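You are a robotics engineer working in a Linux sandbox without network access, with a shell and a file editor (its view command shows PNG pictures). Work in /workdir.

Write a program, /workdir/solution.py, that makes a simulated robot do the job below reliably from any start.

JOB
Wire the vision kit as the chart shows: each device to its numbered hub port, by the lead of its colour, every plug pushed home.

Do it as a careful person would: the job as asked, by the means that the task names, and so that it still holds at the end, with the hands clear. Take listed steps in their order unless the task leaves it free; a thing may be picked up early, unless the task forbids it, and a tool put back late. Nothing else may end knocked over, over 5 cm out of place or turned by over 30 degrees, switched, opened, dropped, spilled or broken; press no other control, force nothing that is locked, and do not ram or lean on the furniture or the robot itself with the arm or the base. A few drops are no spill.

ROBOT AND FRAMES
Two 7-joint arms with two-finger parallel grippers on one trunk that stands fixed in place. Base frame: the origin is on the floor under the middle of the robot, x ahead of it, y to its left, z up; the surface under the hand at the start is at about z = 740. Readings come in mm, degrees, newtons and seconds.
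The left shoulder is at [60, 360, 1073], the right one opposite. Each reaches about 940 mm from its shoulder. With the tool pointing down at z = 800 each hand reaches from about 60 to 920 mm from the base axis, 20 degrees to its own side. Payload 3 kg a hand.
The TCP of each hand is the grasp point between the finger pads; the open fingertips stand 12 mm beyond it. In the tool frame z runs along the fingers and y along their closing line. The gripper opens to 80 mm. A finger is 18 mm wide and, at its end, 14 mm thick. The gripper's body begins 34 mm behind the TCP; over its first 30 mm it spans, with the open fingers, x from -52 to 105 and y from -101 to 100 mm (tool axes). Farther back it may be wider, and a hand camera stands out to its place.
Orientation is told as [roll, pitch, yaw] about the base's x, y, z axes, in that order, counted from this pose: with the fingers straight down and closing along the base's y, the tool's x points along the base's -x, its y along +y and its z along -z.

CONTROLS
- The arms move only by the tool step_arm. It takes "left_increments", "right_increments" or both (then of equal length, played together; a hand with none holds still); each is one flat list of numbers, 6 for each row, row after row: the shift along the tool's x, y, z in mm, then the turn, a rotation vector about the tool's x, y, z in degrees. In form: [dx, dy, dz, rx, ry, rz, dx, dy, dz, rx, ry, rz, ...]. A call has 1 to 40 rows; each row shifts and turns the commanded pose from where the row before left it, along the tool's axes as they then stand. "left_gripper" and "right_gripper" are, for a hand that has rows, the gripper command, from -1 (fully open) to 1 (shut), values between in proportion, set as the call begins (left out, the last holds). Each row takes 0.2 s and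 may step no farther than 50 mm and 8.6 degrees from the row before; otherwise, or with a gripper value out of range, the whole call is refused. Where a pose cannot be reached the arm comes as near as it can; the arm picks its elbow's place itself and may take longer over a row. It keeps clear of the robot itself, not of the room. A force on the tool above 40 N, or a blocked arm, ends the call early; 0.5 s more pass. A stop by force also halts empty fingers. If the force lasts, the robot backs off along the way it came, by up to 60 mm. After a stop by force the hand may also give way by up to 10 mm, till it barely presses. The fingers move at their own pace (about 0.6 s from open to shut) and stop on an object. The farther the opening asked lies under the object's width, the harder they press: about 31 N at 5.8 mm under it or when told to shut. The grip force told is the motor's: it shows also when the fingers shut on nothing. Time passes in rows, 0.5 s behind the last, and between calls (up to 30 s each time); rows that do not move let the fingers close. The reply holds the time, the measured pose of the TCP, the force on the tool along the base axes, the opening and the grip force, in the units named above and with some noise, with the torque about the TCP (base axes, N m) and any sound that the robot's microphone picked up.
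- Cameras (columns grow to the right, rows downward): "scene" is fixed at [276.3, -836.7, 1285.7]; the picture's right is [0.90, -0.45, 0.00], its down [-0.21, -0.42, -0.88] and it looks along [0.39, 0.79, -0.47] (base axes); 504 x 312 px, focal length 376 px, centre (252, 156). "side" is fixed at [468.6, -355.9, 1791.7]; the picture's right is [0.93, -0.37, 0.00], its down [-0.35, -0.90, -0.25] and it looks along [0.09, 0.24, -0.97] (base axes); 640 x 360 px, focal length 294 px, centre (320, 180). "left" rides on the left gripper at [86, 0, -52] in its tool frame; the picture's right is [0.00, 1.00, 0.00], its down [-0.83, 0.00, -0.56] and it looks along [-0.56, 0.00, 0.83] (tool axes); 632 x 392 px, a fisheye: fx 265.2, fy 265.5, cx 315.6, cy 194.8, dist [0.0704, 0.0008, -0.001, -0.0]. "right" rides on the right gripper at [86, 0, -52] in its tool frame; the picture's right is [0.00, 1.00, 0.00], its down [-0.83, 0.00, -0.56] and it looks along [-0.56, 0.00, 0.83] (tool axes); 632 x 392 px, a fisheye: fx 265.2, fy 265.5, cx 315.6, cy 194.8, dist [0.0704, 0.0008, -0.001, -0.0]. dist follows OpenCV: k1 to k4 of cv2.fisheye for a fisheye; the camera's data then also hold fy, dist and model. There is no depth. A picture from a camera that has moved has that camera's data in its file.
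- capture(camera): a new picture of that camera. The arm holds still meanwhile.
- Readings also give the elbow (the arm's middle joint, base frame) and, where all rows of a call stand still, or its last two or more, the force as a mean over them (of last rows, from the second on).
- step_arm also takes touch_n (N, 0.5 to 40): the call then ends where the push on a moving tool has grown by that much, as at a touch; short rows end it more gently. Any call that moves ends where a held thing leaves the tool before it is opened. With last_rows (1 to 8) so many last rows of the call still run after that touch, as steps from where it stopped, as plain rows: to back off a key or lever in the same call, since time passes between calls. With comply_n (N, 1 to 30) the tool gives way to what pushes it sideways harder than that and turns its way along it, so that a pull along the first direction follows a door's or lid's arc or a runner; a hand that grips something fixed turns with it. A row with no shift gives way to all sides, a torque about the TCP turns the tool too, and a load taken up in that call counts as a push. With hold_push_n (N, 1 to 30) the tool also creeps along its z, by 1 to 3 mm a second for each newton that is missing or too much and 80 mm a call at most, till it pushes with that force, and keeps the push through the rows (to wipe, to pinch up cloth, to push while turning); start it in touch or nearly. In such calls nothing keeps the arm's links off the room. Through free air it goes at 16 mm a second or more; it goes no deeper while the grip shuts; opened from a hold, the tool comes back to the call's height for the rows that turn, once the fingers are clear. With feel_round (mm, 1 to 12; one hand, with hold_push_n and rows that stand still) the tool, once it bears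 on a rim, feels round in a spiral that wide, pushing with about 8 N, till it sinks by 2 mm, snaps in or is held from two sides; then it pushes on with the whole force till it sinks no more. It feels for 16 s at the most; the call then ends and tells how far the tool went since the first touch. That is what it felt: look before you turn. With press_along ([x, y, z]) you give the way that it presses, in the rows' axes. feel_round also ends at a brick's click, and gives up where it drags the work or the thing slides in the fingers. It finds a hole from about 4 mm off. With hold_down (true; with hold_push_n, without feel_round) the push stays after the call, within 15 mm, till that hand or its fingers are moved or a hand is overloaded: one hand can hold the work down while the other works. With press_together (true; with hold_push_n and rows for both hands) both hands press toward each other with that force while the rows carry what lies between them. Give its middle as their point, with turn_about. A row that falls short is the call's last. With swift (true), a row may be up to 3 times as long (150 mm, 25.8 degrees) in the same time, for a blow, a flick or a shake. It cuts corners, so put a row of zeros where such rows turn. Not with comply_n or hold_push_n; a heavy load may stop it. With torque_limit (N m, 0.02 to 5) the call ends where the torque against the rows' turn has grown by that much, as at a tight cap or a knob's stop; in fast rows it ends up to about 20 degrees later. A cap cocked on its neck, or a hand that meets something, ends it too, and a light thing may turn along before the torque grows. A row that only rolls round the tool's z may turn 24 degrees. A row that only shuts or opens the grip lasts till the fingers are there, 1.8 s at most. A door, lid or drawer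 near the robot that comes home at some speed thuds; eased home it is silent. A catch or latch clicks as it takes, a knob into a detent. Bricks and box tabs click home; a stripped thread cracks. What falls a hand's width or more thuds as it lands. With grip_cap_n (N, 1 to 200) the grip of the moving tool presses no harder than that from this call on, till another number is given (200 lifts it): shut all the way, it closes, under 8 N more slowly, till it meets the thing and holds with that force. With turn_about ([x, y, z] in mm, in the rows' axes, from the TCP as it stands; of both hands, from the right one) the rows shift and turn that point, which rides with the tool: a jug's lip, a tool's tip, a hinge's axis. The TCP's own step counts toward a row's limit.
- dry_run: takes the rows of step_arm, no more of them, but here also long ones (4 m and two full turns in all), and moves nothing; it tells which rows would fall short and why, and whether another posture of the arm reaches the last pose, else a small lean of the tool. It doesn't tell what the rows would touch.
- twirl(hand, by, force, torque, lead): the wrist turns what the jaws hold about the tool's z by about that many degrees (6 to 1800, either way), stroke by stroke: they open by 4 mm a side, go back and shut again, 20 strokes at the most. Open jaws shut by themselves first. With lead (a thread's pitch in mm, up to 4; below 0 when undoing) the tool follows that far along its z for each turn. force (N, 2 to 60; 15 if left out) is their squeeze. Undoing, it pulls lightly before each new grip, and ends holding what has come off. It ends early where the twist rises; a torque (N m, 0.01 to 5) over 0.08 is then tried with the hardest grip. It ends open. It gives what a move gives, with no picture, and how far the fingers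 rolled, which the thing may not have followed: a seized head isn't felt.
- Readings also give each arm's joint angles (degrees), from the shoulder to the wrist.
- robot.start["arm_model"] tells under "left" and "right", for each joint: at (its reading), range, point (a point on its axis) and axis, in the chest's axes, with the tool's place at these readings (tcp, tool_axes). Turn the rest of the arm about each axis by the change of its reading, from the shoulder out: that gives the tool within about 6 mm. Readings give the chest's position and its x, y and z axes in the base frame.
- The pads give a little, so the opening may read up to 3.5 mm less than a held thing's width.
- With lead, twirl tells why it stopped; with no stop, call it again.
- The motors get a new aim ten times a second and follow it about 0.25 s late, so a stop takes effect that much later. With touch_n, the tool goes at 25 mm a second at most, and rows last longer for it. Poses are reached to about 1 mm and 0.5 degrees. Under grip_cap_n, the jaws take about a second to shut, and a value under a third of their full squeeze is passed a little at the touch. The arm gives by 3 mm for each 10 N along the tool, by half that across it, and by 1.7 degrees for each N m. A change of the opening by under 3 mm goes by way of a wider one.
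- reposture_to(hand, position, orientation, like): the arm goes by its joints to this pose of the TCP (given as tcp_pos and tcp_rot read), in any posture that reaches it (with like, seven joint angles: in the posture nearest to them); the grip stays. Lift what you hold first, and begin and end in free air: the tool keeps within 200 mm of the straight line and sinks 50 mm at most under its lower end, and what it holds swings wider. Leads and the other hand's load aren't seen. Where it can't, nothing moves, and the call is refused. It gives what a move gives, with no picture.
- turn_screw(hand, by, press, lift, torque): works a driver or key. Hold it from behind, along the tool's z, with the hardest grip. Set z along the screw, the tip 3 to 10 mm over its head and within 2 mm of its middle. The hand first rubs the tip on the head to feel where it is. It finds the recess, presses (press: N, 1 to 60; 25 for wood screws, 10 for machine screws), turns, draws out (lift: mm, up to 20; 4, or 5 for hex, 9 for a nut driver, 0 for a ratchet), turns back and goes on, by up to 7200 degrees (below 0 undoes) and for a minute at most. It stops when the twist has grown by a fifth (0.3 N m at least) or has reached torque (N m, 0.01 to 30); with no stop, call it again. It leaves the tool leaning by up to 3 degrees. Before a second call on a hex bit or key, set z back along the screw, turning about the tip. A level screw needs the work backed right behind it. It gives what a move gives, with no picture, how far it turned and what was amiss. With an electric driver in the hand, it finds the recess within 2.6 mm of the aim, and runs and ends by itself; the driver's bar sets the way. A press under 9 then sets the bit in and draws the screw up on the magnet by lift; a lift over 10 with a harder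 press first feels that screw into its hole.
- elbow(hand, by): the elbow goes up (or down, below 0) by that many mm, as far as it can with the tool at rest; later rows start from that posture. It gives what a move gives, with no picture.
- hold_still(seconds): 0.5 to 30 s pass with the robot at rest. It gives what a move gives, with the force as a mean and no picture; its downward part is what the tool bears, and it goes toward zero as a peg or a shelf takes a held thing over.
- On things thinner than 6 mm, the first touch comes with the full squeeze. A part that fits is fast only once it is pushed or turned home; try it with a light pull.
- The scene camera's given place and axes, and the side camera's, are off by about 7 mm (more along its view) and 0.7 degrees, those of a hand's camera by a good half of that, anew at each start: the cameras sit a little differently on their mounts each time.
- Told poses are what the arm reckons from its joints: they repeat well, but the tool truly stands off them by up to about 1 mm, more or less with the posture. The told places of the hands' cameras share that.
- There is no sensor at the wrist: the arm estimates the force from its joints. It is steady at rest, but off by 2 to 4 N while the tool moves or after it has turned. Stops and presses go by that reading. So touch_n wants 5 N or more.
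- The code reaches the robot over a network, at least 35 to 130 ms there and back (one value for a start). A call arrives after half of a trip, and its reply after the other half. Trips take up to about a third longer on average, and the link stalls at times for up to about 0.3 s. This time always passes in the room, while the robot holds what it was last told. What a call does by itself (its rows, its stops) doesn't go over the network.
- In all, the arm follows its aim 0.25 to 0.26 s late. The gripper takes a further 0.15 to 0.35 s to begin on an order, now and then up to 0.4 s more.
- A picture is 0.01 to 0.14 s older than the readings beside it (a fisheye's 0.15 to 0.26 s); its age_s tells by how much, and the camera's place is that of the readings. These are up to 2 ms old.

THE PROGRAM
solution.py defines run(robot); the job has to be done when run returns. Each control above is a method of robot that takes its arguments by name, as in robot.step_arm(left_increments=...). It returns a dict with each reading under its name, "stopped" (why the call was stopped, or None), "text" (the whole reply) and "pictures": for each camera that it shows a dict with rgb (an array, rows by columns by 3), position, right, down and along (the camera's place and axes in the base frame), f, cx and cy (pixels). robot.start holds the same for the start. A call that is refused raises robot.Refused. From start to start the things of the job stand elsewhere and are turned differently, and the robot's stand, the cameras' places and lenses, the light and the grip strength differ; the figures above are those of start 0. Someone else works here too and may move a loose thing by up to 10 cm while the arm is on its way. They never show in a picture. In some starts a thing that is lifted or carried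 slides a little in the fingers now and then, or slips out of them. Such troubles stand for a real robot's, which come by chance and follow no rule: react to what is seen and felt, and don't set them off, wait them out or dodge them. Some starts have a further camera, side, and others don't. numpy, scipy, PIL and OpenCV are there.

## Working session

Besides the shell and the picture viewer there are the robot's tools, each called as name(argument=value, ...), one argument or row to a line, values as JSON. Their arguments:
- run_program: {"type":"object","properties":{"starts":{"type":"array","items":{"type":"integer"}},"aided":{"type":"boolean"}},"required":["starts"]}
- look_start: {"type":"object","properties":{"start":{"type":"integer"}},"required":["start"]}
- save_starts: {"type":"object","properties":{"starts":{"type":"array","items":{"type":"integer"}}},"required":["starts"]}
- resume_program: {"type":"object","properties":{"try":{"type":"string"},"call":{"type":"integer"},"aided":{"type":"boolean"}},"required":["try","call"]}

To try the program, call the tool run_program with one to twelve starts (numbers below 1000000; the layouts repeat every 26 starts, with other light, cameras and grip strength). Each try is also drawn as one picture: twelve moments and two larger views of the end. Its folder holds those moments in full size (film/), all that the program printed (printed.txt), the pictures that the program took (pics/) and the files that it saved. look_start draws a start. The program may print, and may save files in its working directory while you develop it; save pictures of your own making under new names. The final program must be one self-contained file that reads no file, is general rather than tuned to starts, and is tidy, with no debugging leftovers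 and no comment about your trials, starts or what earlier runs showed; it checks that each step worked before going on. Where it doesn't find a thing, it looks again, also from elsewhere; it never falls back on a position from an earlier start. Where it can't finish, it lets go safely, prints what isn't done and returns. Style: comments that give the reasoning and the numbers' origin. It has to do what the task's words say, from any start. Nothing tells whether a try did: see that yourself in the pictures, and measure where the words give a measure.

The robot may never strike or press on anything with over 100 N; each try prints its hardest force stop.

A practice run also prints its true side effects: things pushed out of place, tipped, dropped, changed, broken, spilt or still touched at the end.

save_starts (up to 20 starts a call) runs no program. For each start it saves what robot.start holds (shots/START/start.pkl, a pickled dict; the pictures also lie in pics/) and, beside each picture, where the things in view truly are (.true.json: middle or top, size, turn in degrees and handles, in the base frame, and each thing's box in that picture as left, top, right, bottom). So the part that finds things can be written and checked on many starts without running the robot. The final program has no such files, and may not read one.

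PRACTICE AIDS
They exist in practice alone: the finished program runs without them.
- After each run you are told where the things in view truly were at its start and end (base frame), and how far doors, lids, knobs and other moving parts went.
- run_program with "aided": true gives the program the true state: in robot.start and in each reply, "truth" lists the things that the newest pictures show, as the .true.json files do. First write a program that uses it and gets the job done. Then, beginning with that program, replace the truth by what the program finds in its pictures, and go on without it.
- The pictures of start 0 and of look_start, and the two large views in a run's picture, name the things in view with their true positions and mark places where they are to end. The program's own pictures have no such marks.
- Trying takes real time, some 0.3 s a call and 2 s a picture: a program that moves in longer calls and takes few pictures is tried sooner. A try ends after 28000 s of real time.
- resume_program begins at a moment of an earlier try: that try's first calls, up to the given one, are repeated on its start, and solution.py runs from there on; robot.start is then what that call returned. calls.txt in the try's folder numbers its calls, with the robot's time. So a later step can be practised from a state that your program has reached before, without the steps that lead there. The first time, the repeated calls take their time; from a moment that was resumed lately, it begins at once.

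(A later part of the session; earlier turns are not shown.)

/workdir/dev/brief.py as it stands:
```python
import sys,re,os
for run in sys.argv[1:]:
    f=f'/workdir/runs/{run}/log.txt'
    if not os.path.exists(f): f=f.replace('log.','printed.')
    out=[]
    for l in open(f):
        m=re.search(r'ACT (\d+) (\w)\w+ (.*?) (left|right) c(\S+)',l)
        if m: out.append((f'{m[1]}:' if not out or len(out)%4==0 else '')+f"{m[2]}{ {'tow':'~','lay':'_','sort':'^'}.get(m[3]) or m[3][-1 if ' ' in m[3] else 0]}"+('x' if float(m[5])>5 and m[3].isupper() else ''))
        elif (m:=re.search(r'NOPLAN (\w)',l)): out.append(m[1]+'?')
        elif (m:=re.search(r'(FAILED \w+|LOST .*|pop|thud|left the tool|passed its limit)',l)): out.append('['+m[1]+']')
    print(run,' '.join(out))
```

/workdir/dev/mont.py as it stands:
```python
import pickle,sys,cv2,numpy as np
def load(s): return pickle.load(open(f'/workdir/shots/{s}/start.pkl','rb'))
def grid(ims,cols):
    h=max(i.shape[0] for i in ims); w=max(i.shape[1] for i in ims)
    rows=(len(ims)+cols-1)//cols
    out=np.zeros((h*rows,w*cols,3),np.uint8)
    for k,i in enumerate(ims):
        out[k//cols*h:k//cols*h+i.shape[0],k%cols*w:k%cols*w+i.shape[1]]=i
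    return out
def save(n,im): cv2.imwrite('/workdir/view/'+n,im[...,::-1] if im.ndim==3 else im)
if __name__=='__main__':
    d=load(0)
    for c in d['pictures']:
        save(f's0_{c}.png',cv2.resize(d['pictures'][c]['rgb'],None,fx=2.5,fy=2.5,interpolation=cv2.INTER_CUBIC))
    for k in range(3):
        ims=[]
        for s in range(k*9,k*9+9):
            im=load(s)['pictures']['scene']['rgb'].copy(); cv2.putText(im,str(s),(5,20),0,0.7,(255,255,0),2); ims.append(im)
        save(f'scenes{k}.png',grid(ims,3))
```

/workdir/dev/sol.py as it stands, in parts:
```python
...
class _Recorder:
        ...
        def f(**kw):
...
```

run_program(
  starts=[544830,421960,860378,14270,424369,702077,565659,689160,66201,525783,377774,207738],
)

```text
start 544830: the program ran to its end; ended at 701 s after 433 calls; force stops 0; side effects: none; picture: runs/033_start544830/film.png
truly, at the start (base frame, mm): yellow lead middle [609.0, -1.0, 743.0]; yellow plug middle [715.0, 50.0, 746.0], turned -76.0 degrees; yellow plug middle [727.0, 3.0, 746.0], turned -76.0 degrees; red lead middle [511.0, 226.0, 740.0]; red plug middle [617.0, 277.0, 746.0], turned -76.0 degrees; red plug middle [629.0, 231.0, 746.0], turned -76.0 degrees; white lead middle [628.0, -172.0, 743.0]; white plug middle [712.0, -89.0, 746.0], turned -57.0 degrees; white plug middle [738.0, -129.0, 746.0], turned -57.0 degrees; green lead middle [689.0, 25.0, 748.0]; green plug middle [734.0, 132.0, 746.0], turned -33.0 degrees; green plug middle [774.0, 106.0, 746.0], turned -33.0 degrees; purple lead middle [629.0, -439.0, 744.0]; purple plug middle [734.0, -383.0, 747.0], turned -75.0 degrees; purple plug middle [747.0, -430.0, 746.0], turned -72.0 degrees; blue lead middle [674.0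, -377.0, 743.0]
truly, at the end (base frame, mm): yellow lead middle [684.0, 111.0, 766.0]; yellow plug middle [776.0, 240.0, 785.0], turned -90.0 degrees; yellow plug middle [776.0, -15.0, 785.0], turned -90.0 degrees; red lead middle [679.0, 35.0, 765.0]; red plug middle [776.0, 155.0, 785.0], turned -89.0 degrees; red plug middle [776.0, -83.0, 785.0], turned -90.0 degrees; white lead middle [672.0, -24.0, 761.0]; white plug middle [776.0, 70.0, 785.0], turned -90.0 degrees; white plug middle [776.0, -117.0, 785.0], turned -90.0 degrees; green lead middle [677.0, -156.0, 763.0]; green plug middle [776.0, -49.0, 785.0], turned -90.0 degrees; green plug middle [776.0, -270.0, 785.0], turned -90.0 degrees; purple lead middle [678.0, -252.0, 766.0]; purple plug middle [776.0, -151.0, 785.0], turned 90.0 degrees; purple plug middle [776.0, -355.0, 785.0], turned -90.0 degrees; blue lead middle [684.0, -310.0, 766.0]
All twelve plugs are home as the chart shows.

start 421960: the program ran to its end; ended at 724 s after 440 calls; force stops 0; side effects: none; picture: runs/033_start421960/film.png
truly, at the start (base frame, mm): yellow lead middle [593.0, -36.0, 744.0]; yellow plug middle [672.0, 55.0, 746.0], turned -53.0 degrees; yellow plug middle [701.0, 10.0, 747.0], turned -54.0 degrees; red lead middle [482.0, 238.0, 733.0]; red plug middle [593.0, 275.0, 746.0], turned -83.0 degrees; red plug middle [598.0, 227.0, 747.0], turned -83.0 degrees; white lead middle [617.0, -107.0, 743.0]; white plug middle [719.0, -46.0, 747.0], turned -68.0 degrees; white plug middle [733.0, -91.0, 746.0], turned -71.0 degrees; green lead middle [691.0, 8.0, 743.0]; green plug middle [725.0, 121.0, 746.0], turned -28.0 degrees; green plug middle [767.0, 98.0, 746.0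], turned -28.0 degrees; purple lead middle [590.0, -321.0, 743.0]; purple plug middle [700.0, -279.0, 747.0], turned -78.0 degrees; purple plug middle [708.0, -326.0, 746.0], turned -78.0 degrees; blue lead middle [648.0, -267.0, 744.0]
truly, at the end (base frame, mm): yellow lead middle [684.0, 162.0, 765.0]; yellow plug middle [776.0, 290.0, 785.0], turned -90.0 degrees; yellow plug middle [776.0, 35.0, 785.0], turned -90.0 degrees; red lead middle [679.0, 85.0, 764.0]; red plug middle [776.0, 205.0, 785.0], turned -89.0 degrees; red plug middle [775.0, -33.0, 784.0], turned -90.0 degrees; white lead middle [672.0, 25.0, 760.0]; white plug middle [776.0, 120.0, 785.0], turned -90.0 degrees; white plug middle [776.0, -67.0, 785.0], turned -90.0 degrees; green lead middle [677.0, -108.0, 763.0]; green plug middle [776.0, 1.0, 786.0], turned -90.0 degrees; green plug middle [776.0, -220.0, 785.0], turned -90.0 degrees; purple lead middle [674.0, -202.0, 764.0]; purple plug middle [776.0, -101.0, 785.0], turned -90.0 degrees; purple plug middle [775.0, -305.0, 786.0], turned -90.0 degrees; blue lead middle [683.0, -261.0, 768.0]
All twelve plugs are home as the chart shows.

start 860378: the program ran to its end; ended at 709 s after 425 calls; force stops 0; side effects: none; picture: runs/033_start860378/film.png
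truly, at the start (base frame, mm): yellow lead middle [640.0, -143.0, 743.0]; yellow plug middle [689.0, -50.0, 746.0], turned -20.0 degrees; yellow plug middle [734.0, -67.0, 746.0], turned -20.0 degrees; red lead middle [636.0, 235.0, 743.0]; red plug middle [744.0, 284.0, 746.0], turned -77.0 degrees; red plug middle [755.0, 237.0, 746.0], turned -77.0 degrees; white lead middle [609.0, -232.0, 743.0]; white plug middle [696.0, -152.0, 746.0], turned -59.0 degrees; white plug middle [721.0, -193.0, 746.0], turned -59.0 degrees; green lead middle [685.0, -21.0, 743.0]; green plug middle [732.0, 70.0, 746.0], turned -16.0 degrees; green plug middle [778.0, 57.0, 746.0], turned -16.0 degrees; purple lead middle [671.0, -545.0, 743.0]; purple plug middle [724.0, -440.0, 746.0], turned -39.0 degrees; purple plug middle [761.0, -470.0, 746.0], turned -39.0 degrees; blue lead middle [640.0, -410.0, 743.0]
truly, at the end (base frame, mm): yellow lead middle [685.0, 65.0, 766.0]; yellow plug middle [776.0, 190.0, 785.0], turned -89.0 degrees; yellow plug middle [776.0, -65.0, 785.0], turned -90.0 degrees; red lead middle [679.0, -15.0, 766.0]; red plug middle [776.0, 105.0, 785.0], turned -90.0 degrees; red plug middle [776.0, -133.0, 785.0], turned -90.0 degrees; white lead middle [672.0, -74.0, 762.0]; white plug middle [776.0, 20.0, 785.0], turned -90.0 degrees; white plug middle [776.0, -167.0, 785.0], turned -90.0 degrees; green lead middle [681.0, -199.0, 764.0]; green plug middle [776.0, -99.0, 785.0], turned -90.0 degrees; green plug middle [776.0, -320.0, 785.0], turned -90.0 degrees; purple lead middle [674.0, -300.0, 762.0]; purple plug middle [776.0, -201.0, 785.0], turned -90.0 degrees; purple plug middle [776.0, -405.0, 785.0], turned -90.0 degrees; blue lead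 middle [683.0, -361.0, 765.0]
All twelve plugs are home as the chart shows.

start 14270: the program ran to its end; ended at 890 s after 530 calls; force stops 0; side effects: none; picture: runs/033_start14270/film.png
truly, at the start (base frame, mm): yellow lead middle [661.0, 79.0, 744.0]; yellow plug middle [699.0, 174.0, 746.0], turned -12.0 degrees; yellow plug middle [746.0, 165.0, 746.0], turned -12.0 degrees; red lead middle [693.0, 303.0, 743.0]; red plug middle [730.0, 404.0, 746.0], turned -14.0 degrees; red plug middle [776.0, 393.0, 746.0], turned -14.0 degrees; white lead middle [619.0, -15.0, 743.0]; white plug middle [719.0, 49.0, 746.0], turned -69.0 degrees; white plug middle [736.0, 4.0, 746.0], turned -69.0 degrees; green lead middle [679.0, 141.0, 743.0]; green plug middle [693.0, 258.0, 746.0], turned -18.0 degrees; green plug middle [738.0, 243.0, 746.0], turned -18.0 degrees; purple lead middle [650.0, -253.0, 743.0]; purple plug middle [752.0, -194.0, 746.0], turned -72.0 degrees; purple plug middle [767.0, -240.0, 747.0], turned -72.0 degrees; blue lead middle [606.0, -111.0, 743.0]
truly, at the end (base frame, mm): yellow lead middle [685.0, 268.0, 766.0]; yellow plug middle [776.0, 390.0, 785.0], turned -90.0 degrees; yellow plug middle [776.0, 135.0, 785.0], turned -90.0 degrees; red lead middle [681.0, 193.0, 765.0]; red plug middle [776.0, 305.0, 785.0], turned -90.0 degrees; red plug middle [776.0, 67.0, 785.0], turned -90.0 degrees; white lead middle [672.0, 126.0, 762.0]; white plug middle [776.0, 220.0, 785.0], turned -89.0 degrees; white plug middle [776.0, 33.0, 785.0], turned -91.0 degrees; green lead middle [677.0, -9.0, 763.0]; green plug middle [775.0, 101.0, 786.0], turned -90.0 degrees; green plug middle [776.0, -120.0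, 785.0], turned -90.0 degrees; purple lead middle [674.0, -103.0, 763.0]; purple plug middle [776.0, -1.0, 785.0], turned -90.0 degrees; purple plug middle [776.0, -205.0, 785.0], turned -90.0 degrees; blue lead middle [683.0, -161.0, 768.0]
All twelve plugs are home as the chart shows.

start 424369: the program ran to its end; ended at 649 s after 398 calls; force stops 0; side effects: none; picture: runs/033_start424369/film.png
truly, at the start (base frame, mm): yellow lead middle [616.0, -10.0, 743.0]; yellow plug middle [717.0, 51.0, 746.0], turned -71.0 degrees; yellow plug middle [733.0, 6.0, 746.0], turned -71.0 degrees; red lead middle [551.0, 212.0, 743.0]; red plug middle [643.0, 287.0, 746.0], turned -62.0 degrees; red plug middle [665.0, 245.0, 746.0], turned -62.0 degrees; white lead middle [599.0, -200.0, 743.0]; white plug middle [675.0, -111.0, 746.0], turned -52.0 degrees; white plug middle [705.0, -149.0, 746.0], turned -52.0 degrees; green lead middle [673.0, 17.0, 748.0]; green plug middle [695.0, 130.0, 746.0], turned -23.0 degrees; green plug middle [739.0, 112.0, 746.0], turned -23.0 degrees; purple lead middle [665.0, -479.0, 743.0]; purple plug middle [719.0, -374.0, 746.0], turned -39.0 degrees; purple plug middle [756.0, -404.0, 746.0], turned -39.0 degrees; blue lead middle [633.0, -365.0, 743.0]
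truly, at the end (base frame, mm): yellow lead middle [684.0, 112.0, 765.0]; yellow plug middle [776.0, 240.0, 785.0], turned -90.0 degrees; yellow plug middle [776.0, -15.0, 785.0], turned -90.0 degrees; red lead middle [679.0, 35.0, 765.0]; red plug middle [776.0, 155.0, 785.0], turned -90.0 degrees; red plug middle [776.0, -83.0, 785.0], turned -90.0 degrees; white lead middle [672.0, -24.0, 762.0]; white plug middle [775.0, 70.0, 786.0], turned -90.0 degrees; white plug middle [776.0, -117.0, 785.0], turned -90.0 degrees; green lead middle [677.0, -158.0, 764.0]; green plug middle [776.0, -49.0, 785.0], turned -90.0 degrees; green plug middle [776.0, -270.0, 785.0], turned -90.0 degrees; purple lead middle [674.0, -251.0, 762.0]; purple plug middle [776.0, -151.0, 785.0], turned -90.0 degrees; purple plug middle [776.0, -355.0, 785.0], turned -90.0 degrees; blue lead middle [683.0, -309.0, 769.0]
All twelve plugs are home as the chart shows.

start 702077: the program ran to its end; ended at 1136 s after 716 calls; force stops 0; side effects: none; picture: runs/033_start702077/film.png
truly, at the start (base frame, mm): yellow lead middle [649.0, 113.0, 743.0]; yellow plug middle [739.0, 198.0, 746.0], turned -56.0 degrees; yellow plug middle [751.0, 154.0, 746.0], turned -48.0 degrees; red lead middle [505.0, 304.0, 739.0]; red plug middle [580.0, 396.0, 746.0], turned -51.0 degrees; red plug middle [610.0, 358.0, 746.0], turned -51.0 degrees; white lead middle [627.0, 19.0, 744.0]; white plug middle [723.0, 82.0, 747.0], turned -69.0 degrees; white plug middle [745.0, 44.0, 746.0], turned -69.0 degrees; green lead middle [604.0, 103.0, 746.0]; green plug middle [615.0, 218.0, 746.0], turned -18.0 degrees; green plug middle [659.0, 210.0, 747.0], turned -16.0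 degrees; purple lead middle [643.0, -320.0, 743.0]; purple plug middle [685.0, -210.0, 746.0], turned -33.0 degrees; purple plug middle [726.0, -237.0, 746.0], turned -33.0 degrees; blue lead middle [605.0, -166.0, 743.0]
truly, at the end (base frame, mm): yellow lead middle [684.0, 261.0, 764.0]; yellow plug middle [776.0, 390.0, 785.0], turned -90.0 degrees; yellow plug middle [775.0, 135.0, 784.0], turned -90.0 degrees; red lead middle [679.0, 184.0, 766.0]; red plug middle [776.0, 305.0, 785.0], turned -90.0 degrees; red plug middle [776.0, 67.0, 785.0], turned -90.0 degrees; white lead middle [672.0, 126.0, 761.0]; white plug middle [776.0, 220.0, 785.0], turned -90.0 degrees; white plug middle [776.0, 33.0, 785.0], turned -90.0 degrees; green lead middle [677.0, -10.0, 763.0]; green plug middle [775.0, 101.0, 786.0], turned -90.0 degrees; green plug middle [776.0, -120.0, 785.0], turned -90.0 degrees; purple lead middle [674.0, -100.0, 762.0]; purple plug middle [776.0, -1.0, 785.0], turned -90.0 degrees; purple plug middle [776.0, -205.0, 785.0], turned -91.0 degrees; blue lead middle [683.0, -160.0, 766.0]
Stopped: too many attempts failed
All twelve plugs are home as the chart shows.

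start 565659: the program ran to its end; ended at 998 s after 689 calls; force stops 0; side effects: none; picture: runs/033_start565659/film.png
truly, at the start (base frame, mm): yellow lead middle [623.0, 96.0, 743.0]; yellow plug middle [707.0, 179.0, 746.0], turned -57.0 degrees; yellow plug middle [733.0, 138.0, 746.0], turned -57.0 degrees; red lead middle [844.0, 341.0, 746.0]; red plug middle [814.0, 459.0, 747.0], turned -11.0 degrees; red plug middle [861.0, 449.0, 746.0], turned -11.0 degrees; white lead middle [596.0, -49.0, 743.0]; white plug middle [681.0, 33.0, 746.0], turned -58.0 degrees; white plug middle [707.0, -7.0, 746.0], turned -58.0 degrees; green lead middle [645.0, 237.0, 743.0]; green plug middle [751.0, 290.0, 746.0], turned -75.0 degrees; green plug middle [763.0, 244.0, 746.0], turned -75.0 degrees; purple lead middle [685.0, -312.0, 743.0]; purple plug middle [732.0, -203.0, 746.0], turned -35.0 degrees; purple plug middle [771.0, -231.0, 746.0], turned -35.0 degrees; blue lead middle [634.0, -194.0, 743.0]
truly, at the end (base frame, mm): yellow lead middle [612.0, 574.0, 743.0]; yellow plug middle [734.0, 561.0, 746.0], turned -112.0 degrees; yellow plug middle [709.0, 523.0, 746.0], turned -92.0 degrees; red lead middle [844.0, 341.0, 746.0]; red plug middle [814.0, 459.0, 747.0], turned -11.0 degrees; red plug middle [861.0, 449.0, 746.0], turned -11.0 degrees; white lead middle [672.0, 123.0, 762.0]; white plug middle [776.0, 220.0, 785.0], turned -90.0 degrees; white plug middle [776.0, 33.0, 785.0], turned -90.0 degrees; green lead middle [637.0, -18.0, 756.0]; green plug middle [620.0, 167.0, 749.0], turned -10.0 degrees; green plug middle [776.0, -120.0, 785.0], turned -90.0 degrees; purple lead middle [685.0, -312.0, 743.0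]; purple plug middle [732.0, -203.0, 746.0], turned -35.0 degrees; purple plug middle [771.0, -231.0, 746.0], turned -35.0 degrees; blue lead middle [612.0, -476.0, 743.0]
Stopped: too many attempts failed
Not done: yellow plug in LIGHT A, yellow plug in HUB 1, red plug in CAMERA, red plug in HUB 3, green plug in HUB 2, purple plug in ENCODER, purple plug in HUB 5, blue plug in LIGHT B, blue plug in HUB 6

start 689160: the program ran to its end; ended at 847 s after 491 calls; force stops 0; side effects: none; picture: runs/033_start689160/film.png
truly, at the start (base frame, mm): yellow lead middle [624.0, -43.0, 743.0]; yellow plug middle [687.0, 56.0, 746.0], turned -45.0 degrees; yellow plug middle [722.0, 22.0, 746.0], turned -45.0 degrees; red lead middle [709.0, 179.0, 743.0]; red plug middle [733.0, 295.0, 746.0], turned -23.0 degrees; red plug middle [777.0, 275.0, 746.0], turned -23.0 degrees; white lead middle [630.0, -153.0, 743.0]; white plug middle [688.0, -51.0, 746.0], turned -42.0 degrees; white plug middle [724.0, -83.0, 746.0], turned -42.0 degrees; green lead middle [646.0, 134.0, 744.0]; green plug middle [759.0, 162.0, 747.0], turned -88.0 degrees; green plug middle [764.0, 115.0, 747.0], turned -89.0 degrees; purple lead middle [644.0, -284.0, 744.0]; purple plug middle [759.0, -252.0, 747.0], turned -86.0 degrees; purple plug middle [759.0, -301.0, 746.0], turned -85.0 degrees; blue lead middle [664.0, -257.0, 744.0]
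truly, at the end (base frame, mm): yellow lead middle [684.0, 161.0, 765.0]; yellow plug middle [776.0, 290.0, 785.0], turned -90.0 degrees; yellow plug middle [776.0, 35.0, 785.0], turned -90.0 degrees; red lead middle [680.0, 85.0, 766.0]; red plug middle [776.0, 205.0, 785.0], turned -90.0 degrees; red plug middle [776.0, -33.0, 785.0], turned -90.0 degrees; white lead middle [672.0, 23.0, 761.0]; white plug middle [776.0, 120.0, 785.0], turned -89.0 degrees; white plug middle [776.0, -67.0, 785.0], turned -90.0 degrees; green lead middle [682.0, -102.0, 771.0]; green plug middle [776.0, -220.0, 785.0], turned 115.0 degrees; green plug middle [776.0, 1.0, 785.0], turned -101.0 degrees; purple lead middle [675.0, -202.0, 770.0]; purple plug middle [776.0, -305.0, 785.0], turned 91.0 degrees; purple plug middle [776.0, -101.0, 786.0], turned 90.0 degrees; blue lead middle [684.0, -260.0, 767.0]
All twelve plugs are home as the chart shows.

start 66201: the program ran to its end; ended at 697 s after 402 calls; force stops 0; side effects: none; picture: runs/033_start66201/film.png
truly, at the start (base frame, mm): yellow lead middle [603.0, 30.0, 743.0]; yellow plug middle [713.0, 72.0, 746.0], turned -81.0 degrees; yellow plug middle [720.0, 24.0, 746.0], turned -81.0 degrees; red lead middle [591.0, 174.0, 743.0]; red plug middle [627.0, 287.0, 746.0], turned -30.0 degrees; red plug middle [669.0, 263.0, 746.0], turned -30.0 degrees; white lead middle [648.0, -145.0, 743.0]; white plug middle [720.0, -52.0, 746.0], turned -50.0 degrees; white plug middle [751.0, -88.0, 746.0], turned -50.0 degrees; green lead middle [658.0, 65.0, 746.0]; green plug middle [699.0, 173.0, 746.0], turned -27.0 degrees; green plug middle [742.0, 151.0, 746.0], turned -27.0 degrees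; purple lead middle [591.0, -384.0, 743.0]; purple plug middle [689.0, -317.0, 747.0], turned -66.0 degrees; purple plug middle [707.0, -361.0, 746.0], turned -68.0 degrees; blue lead middle [676.0, -268.0, 743.0]
truly, at the end (base frame, mm): yellow lead middle [684.0, 161.0, 766.0]; yellow plug middle [776.0, 290.0, 785.0], turned -89.0 degrees; yellow plug middle [776.0, 35.0, 785.0], turned -90.0 degrees; red lead middle [679.0, 86.0, 765.0]; red plug middle [776.0, 205.0, 785.0], turned -89.0 degrees; red plug middle [776.0, -33.0, 785.0], turned -90.0 degrees; white lead middle [672.0, 25.0, 761.0]; white plug middle [776.0, 120.0, 785.0], turned -89.0 degrees; white plug middle [776.0, -67.0, 785.0], turned -90.0 degrees; green lead middle [677.0, -104.0, 763.0]; green plug middle [776.0, 1.0, 785.0], turned -90.0 degrees; green plug middle [776.0, -220.0, 785.0], turned -90.0 degrees; purple lead middle [674.0, -202.0, 763.0]; purple plug middle [776.0, -101.0, 785.0], turned -90.0 degrees; purple plug middle [776.0, -305.0, 785.0], turned -90.0 degrees; blue lead middle [683.0, -260.0, 768.0]
All twelve plugs are home as the chart shows.

start 525783: the program ran to its end; ended at 675 s after 395 calls; force stops 0; side effects: none; picture: runs/033_start525783/film.png
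truly, at the start (base frame, mm): yellow lead middle [618.0, -45.0, 744.0]; yellow plug middle [709.0, 31.0, 746.0], turned -63.0 degrees; yellow plug middle [731.0, -12.0, 746.0], turned -63.0 degrees; red lead middle [618.0, 172.0, 743.0]; red plug middle [668.0, 279.0, 746.0], turned -37.0 degrees; red plug middle [707.0, 250.0, 746.0], turned -37.0 degrees; white lead middle [662.0, -229.0, 743.0]; white plug middle [678.0, -113.0, 746.0], turned -20.0 degrees; white plug middle [723.0, -129.0, 746.0], turned -20.0 degrees; green lead middle [549.0, -56.0, 743.0]; green plug middle [576.0, 60.0, 746.0], turned -25.0 degrees; green plug middle [619.0, 39.0, 747.0], turned -24.0 degrees; purple lead middle [591.0, -451.0, 743.0]; purple plug middle [667.0, -361.0, 746.0], turned -52.0 degrees; purple plug middle [696.0, -399.0, 746.0], turned -52.0 degrees; blue lead middle [667.0, -333.0, 743.0]
truly, at the end (base frame, mm): yellow lead middle [683.0, 109.0, 767.0]; yellow plug middle [776.0, 240.0, 786.0], turned -90.0 degrees; yellow plug middle [776.0, -15.0, 785.0], turned -90.0 degrees; red lead middle [679.0, 35.0, 766.0]; red plug middle [776.0, 155.0, 786.0], turned -90.0 degrees; red plug middle [776.0, -83.0, 785.0], turned -90.0 degrees; white lead middle [672.0, -25.0, 762.0]; white plug middle [776.0, 70.0, 785.0], turned -90.0 degrees; white plug middle [775.0, -117.0, 786.0], turned -90.0 degrees; green lead middle [677.0, -158.0, 763.0]; green plug middle [776.0, -49.0, 785.0], turned -90.0 degrees; green plug middle [776.0, -270.0, 785.0], turned -90.0 degrees; purple lead middle [674.0, -253.0, 763.0]; purple plug middle [776.0, -151.0, 785.0], turned -90.0 degrees; purple plug middle [776.0, -355.0, 785.0], turned -90.0 degrees; blue lead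 middle [685.0, -306.0, 771.0]
All twelve plugs are home as the chart shows.

start 377774: the program ran to its end; ended at 816 s after 475 calls; force stops 0; side effects: none; picture: runs/033_start377774/film.png
truly, at the start (base frame, mm): yellow lead middle [673.0, -33.0, 743.0]; yellow plug middle [706.0, 80.0, 746.0], turned -28.0 degrees; yellow plug middle [748.0, 58.0, 746.0], turned -28.0 degrees; red lead middle [735.0, 301.0, 758.0]; red plug middle [811.0, 383.0, 746.0], turned -58.0 degrees; red plug middle [837.0, 342.0, 747.0], turned -58.0 degrees; white lead middle [630.0, -135.0, 744.0]; white plug middle [712.0, -51.0, 747.0], turned -56.0 degrees; white plug middle [740.0, -91.0, 746.0], turned -56.0 degrees; green lead middle [670.0, 83.0, 743.0]; green plug middle [713.0, 190.0, 746.0], turned -29.0 degrees; green plug middle [755.0, 167.0, 746.0], turned -29.0 degrees; purple lead middle [651.0, -362.0, 744.0]; purple plug middle [760.0, -316.0, 747.0], turned -75.0 degrees; purple plug middle [767.0, -357.0, 746.0], turned -76.0 degrees; blue lead middle [663.0, -315.0, 744.0]
truly, at the end (base frame, mm): yellow lead middle [684.0, 162.0, 765.0]; yellow plug middle [776.0, 290.0, 785.0], turned -90.0 degrees; yellow plug middle [776.0, 35.0, 785.0], turned -90.0 degrees; red lead middle [682.0, 83.0, 774.0]; red plug middle [776.0, 205.0, 785.0], turned -90.0 degrees; red plug middle [776.0, -33.0, 785.0], turned -90.0 degrees; white lead middle [673.0, 27.0, 761.0]; white plug middle [776.0, 120.0, 785.0], turned 111.0 degrees; white plug middle [776.0, -67.0, 784.0], turned -90.0 degrees; green lead middle [679.0, -97.0, 761.0]; green plug middle [776.0, 1.0, 785.0], turned -90.0 degrees; green plug middle [776.0, -219.0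, 785.0], turned -92.0 degrees; purple lead middle [674.0, -203.0, 762.0]; purple plug middle [775.0, -101.0, 784.0], turned -90.0 degrees; purple plug middle [776.0, -305.0, 785.0], turned -90.0 degrees; blue lead middle [683.0, -261.0, 768.0]
All twelve plugs are home as the chart shows.

start 207738: the program ran to its end; ended at 1171 s after 701 calls; force stops 0; side effects: none; picture: runs/033_start207738/film.png
truly, at the start (base frame, mm): yellow lead middle [655.0, 41.0, 743.0]; yellow plug middle [703.0, 150.0, 746.0], turned -35.0 degrees; yellow plug middle [741.0, 120.0, 746.0], turned -39.0 degrees; red lead middle [544.0, 207.0, 743.0]; red plug middle [568.0, 323.0, 746.0], turned -23.0 degrees; red plug middle [612.0, 304.0, 746.0], turned -23.0 degrees; white lead middle [649.0, -59.0, 743.0]; white plug middle [736.0, 17.0, 746.0], turned -59.0 degrees; white plug middle [749.0, -1.0, 746.0], turned -50.0 degrees; green lead middle [666.0, 195.0, 743.0]; green plug middle [722.0, 299.0, 746.0], turned -40.0 degrees; green plug middle [759.0, 268.0, 746.0], turned -40.0 degrees; purple lead middle [664.0, -342.0, 743.0]; purple plug middle [714.0, -236.0, 746.0], turned -37.0 degrees; purple plug middle [753.0, -265.0, 746.0], turned -37.0 degrees; blue lead middle [668.0, -213.0, 743.0]
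truly, at the end (base frame, mm): yellow lead middle [684.0, 262.0, 765.0]; yellow plug middle [776.0, 390.0, 785.0], turned -90.0 degrees; yellow plug middle [776.0, 135.0, 785.0], turned -90.0 degrees; red lead middle [679.0, 188.0, 765.0]; red plug middle [776.0, 305.0, 785.0], turned -90.0 degrees; red plug middle [775.0, 67.0, 786.0], turned -90.0 degrees; white lead middle [672.0, 126.0, 761.0]; white plug middle [776.0, 220.0, 785.0], turned -90.0 degrees; white plug middle [776.0, 33.0, 785.0], turned -90.0 degrees; green lead middle [677.0, -10.0, 762.0]; green plug middle [776.0, 101.0, 785.0], turned -90.0 degrees; green plug middle [776.0, -120.0, 785.0], turned -90.0 degrees; purple lead middle [674.0, -100.0, 761.0]; purple plug middle [776.0, -1.0, 785.0], turned -90.0 degrees; purple plug middle [776.0, -205.0, 785.0], turned -90.0 degrees; blue lead middle [684.0, -161.0, 767.0]
All twelve plugs are home as the chart shows.
```

```bash
cd /workdir/dev && python3 brief.py $(cd ../runs; ls -d 033_*); grep "HOOKED\|  ! \|LOST\|blocked" ../runs/033_*/log.txt | cut -c9-160
```

```text
033_start14270 55:b^ b? y^ y? 119:wI w4 g~ g_ 189:g_ g_ gO g_ 286:g2 p5 p~ pE 358:r^ rCx r3 b6 448:bB y1 yA
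033_start207738 55:b^ b? y^ y? 119:w^ w4 w~ wI 197:g~ g_ g_ g_ 275:g~ g_ g_ gO 359:g~ g2 r? p5 429:pE r~ r^ r3 513:r~ r~ r!x [pop] 576:rC b6 bB y1 661:yA
033_start377774 55:b^ b? y^ y? 119:wI w4 g~ g2 215:gO p5 pE r^ 289:r3 [FAILED push] rC r~ 358:r3 b6 bB y1 435:yA
033_start421960 55:b^ b? y^ y? 120:w4 wI g~ g~ 200:g2 gO p~ p5 279:pE r3 rC b6 365:bB y1 yA
033_start424369 55:b^ b? y^ y? 119:wI w4 g2 gO 211:p5 pE r3 rC 295:y1 yA b6 bB
033_start525783 55:b^ b? y^ y? 120:wI w4 g2 gO 198:p5 pE r3 r_ 275:rC y1 yA b6 356:bB
033_start544830 55:b^ b? y^ y? 120:wI w4 g2x gO p? r3 rC p^ 285:p5 pE y1 yA 370:b6 bB
033_start565659 55:b^ b? y^ y? 118:wI w4 g_ g_ 196:g_ g~ g_ g_ 286:g_ g_ g_ g_ 370:g~ g_ g_ g_ 451:g_ g_ g_ g_ 537:g~ g_ g_ g_ 616:g_ g_ g~ gO
033_start66201 55:b^ b? y^ y? 120:wI w4 g~ g2 204:gO p5 pE r3 280:rC b6 bB y1 363:yA
033_start689160 55:b^ b? y^ y? 120:wI w4 g^ g_ 201:g2 gO p5 p!x [pop] pE r^ r3 349:r_ rC b6 bB 428:y1 yA
033_start702077 55:b^ y^ y? b? 122:wI w4 g_ g_ 194:g_ g_ g_ g_ 291:g_ g_ g_ g_ 389:g_ g_ g_ g~ 481:g_ gOx g~ g2 560:p5 pE r3 rC 644:y1x yA b6 bB
033_start860378 55:b^ b? y^ y? 119:wI w4 g^ g2 197:gO p5 pE r_ 282:r3 rC b6 bB 368:y1 yA
033_start207738/log.txt:[454 749s]    ! step_arm None stopped in row 2 (left hand): the force on the tool changed by as much as was asked; the commanded
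033_start207738/log.txt:[557 924s]    ! step_arm pop 
033_start377774/log.txt:[298 509s]    ! step_arm None stopped in row 3 (left hand): it sank and bears again, or is held from two sides; the commanded po
033_start377774/log.txt:[300 523s]    ! step_arm None stopped in row 3 (left hand): it sank and bears again, or is held from two sides; the commanded po
033_start377774/log.txt:[302 530s]    ! step_arm None stopped in row 5 (left hand): the force on the tool changed by as much as was asked; the commanded
033_start689160/log.txt:[258 444s]    ! step_arm pop 
```

```bash
cd /workdir/dev && for r in 565659 702077 14270 207738; do echo $r; grep "plans\|ACT" ../runs/033_start$r/log.txt | sed -n '9,16p' | cut -c1-200; done; python3 - <<'E'
import glob,cv2
from mont import grid
ims=[]
for r in ('565659','702077','14270','207738'):
    fs=[f for f in sorted(glob.glob(f'/workdir/runs/033_start{r}/act_*.jpg')) if int(f[-8:-4])>(190 if r=='207738' else 148)][:4]
    ims+=[cv2.resize(cv2.imread(f),None,fx=.62,fy=.62,interpolation=cv2.INTER_AREA) for f in fs]
cv2.imwrite('/workdir/view/acts.png',grid(ims,4))
E
```

```text
565659
[152 242s]     plans [(2.0, 'HUB 2', 370.0), (4.2, 'OUTFEED', 0)] [(8.4, 'lay', 240), (8.6, 'tow', 240)]
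[152 242s] ACT 152 green lay left c8.4 [-41.2 239.9  16.1] yaw -9 tilt 25 open 30.08 -> [-74.  301.   16.1] 37 z 25.0
[171 268s]     plans [(2.0, 'HUB 2', 370.0), (4.2, 'OUTFEED', 0)] [(7.6, 'lay', 305)]
[171 268s] ACT 171 green lay left c7.6 [-73.8 303.   15.1] yaw 24 tilt 12 open 31.04 -> [-103.6  348.7   15. ] 49 z 25.0
[196 299s]     plans [(2.0, 'HUB 2', 370.0), (4.3, 'OUTFEED', 0)] [(7.9, 'lay', 352)]
[196 299s] ACT 196 green lay left c7.9 [-104.2  349.3   15.2] yaw 40 tilt 12 open 31.04 -> [-88.1 424.9  15. ] 56 z 25.0
[220 330s]     plans [(2.0, 'HUB 2', 370.0), (4.3, 'OUTFEED', 0)] [(9.9, 'lay', 429), (9.8, 'tow', 429)]
[220 330s] ACT 220 green tow left c9.8 [-116.4  385.1   13.4] yaw 52 tilt 0 open 18.0 -> [-224.5  364.5   13.4] 22 z 25.0
702077
[157 261s]     plans [(2.0, 'HUB 2', 370.0), (3.8, 'OUTFEED', 0)] [(8.0, 'lay', 207)]
[157 261s] ACT 157 green lay left c8.0 [-179.  204.   15.] yaw 55 tilt 12 open 31.04 -> [-132.3  249.4   15. ] 61 z 25.0
[176 290s]     plans [(2.0, 'HUB 2', 370.0), (4.3, 'OUTFEED', 0)] [(7.7, 'lay', 249)]
[176 290s] ACT 176 green lay left c7.7 [-131.6  246.1   15. ] yaw 43 tilt 12 open 31.04 -> [-87.9 276.7  15. ] 45 z 25.0
[194 316s]     plans [(2.0, 'HUB 2', 370.0), (4.2, 'OUTFEED', 0)] [(8.0, 'lay', 265)]
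[194 316s] ACT 194 green lay left c8.0 [-98.  263.9  15. ] yaw 20 tilt 12 open 36.08 -> [-88.8 339.   15. ] 51 z 25.0
[218 347s]     plans [(2.0, 'HUB 2', 370.0), (3.9, 'OUTFEED', 0)] [(8.2, 'lay', 326), (9.8, 'tow', 326)]
[218 347s] ACT 218 green lay left c8.2 [-96.8 323.6  15. ] yaw 40 tilt 12 open 31.04 -> [-103.1  429.2   15. ] 61 z 25.0
14270
[153 248s]     plans [(2.0, 'HUB 2', 370.0), (4.3, 'OUTFEED', 0)] [(11.7, 'tow', 207), (31.9, 'tow', 192)]
[153 248s] ACT 153 green tow left c11.7 [-108.9  170.6   13.4] yaw -64 tilt 0 open 33.75 -> [-207.2  121.2   13.4] -97 z 25.0
[171 280s]     plans [(2.0, 'HUB 2', 370.0), (2.5, 'OUTFEED', 0)] [(9.2, 'lay', 159), (12.1, 'tow', 159)]
[171 280s] ACT 171 green lay left c9.2 [-205.9  155.2   15. ] yaw -71 tilt 12 open 31.04 -> [-143.7  320.4   15. ] -90 z 25.0
[189 314s]     plans [(2.0, 'HUB 2', 370.0), (4.3, 'OUTFEED', 0)] [(8.2, 'lay', 323), (12.8, 'tow', 323)]
[189 314s] ACT 189 green lay left c8.2 [-143.8  319.7   15. ] yaw 71 tilt 12 open 31.04 -> [-101.3  379.9   15. ] 60 z 25.0
[213 348s]     plans [(2.0, 'HUB 2', 370.0), (4.4, 'OUTFEED', 0)] [(8.7, 'lay', 383), (10.2, 'tow', 383)]
[213 348s] ACT 213 green lay left c8.7 [-100.5  380.1   15. ] yaw 46 tilt 12 open 31.04 -> [-87.8 515.6  15. ] 62 z 50.0
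207738
[161 268s]     plans [(0.0, 'INFEED', False)] [(16.0, 'HUB 4!', -17), (8.1, 'tow', 125)]
[161 268s] ACT 161 white tow left c8.1 [-177.7   50.7   13.4] yaw 51 tilt 0 open 18.0 -> [-212.8  -53.5   13.4] 66 z 50.0
[180 301s]     plans [(0.0, 'INFEED', False)] [(13.0, 'HUB 4!', -17), (0.3, 'INFEED', 52)]
[180 301s] ACT 180 white INFEED left c0.3 [-164.6   44.7   16.1] yaw 50 tilt 25 open 31.04 -> [-38.5 170.   54.6] 0 z 80.0
[197 329s]     plans [(2.0, 'HUB 2', 370.0), (4.1, 'OUTFEED', 0)] [(9.6, 'lay', 249), (9.0, 'tow', 249)]
[197 329s] ACT 197 green tow left c9.0 [-114.1  198.9   13.4] yaw 41 tilt 0 open 18.0 -> [-143.8  180.3   13.4] 37 z 25.0
[215 354s]     plans [(2.0, 'HUB 2', 370.0), (4.3, 'OUTFEED', 0)] [(7.8, 'lay', 226)]
[215 354s] ACT 215 green lay left c7.8 [-92.7 224.1  15. ] yaw 25 tilt 12 open 31.04 -> [-118.6  269.9   15. ] 65 z 25.0
```

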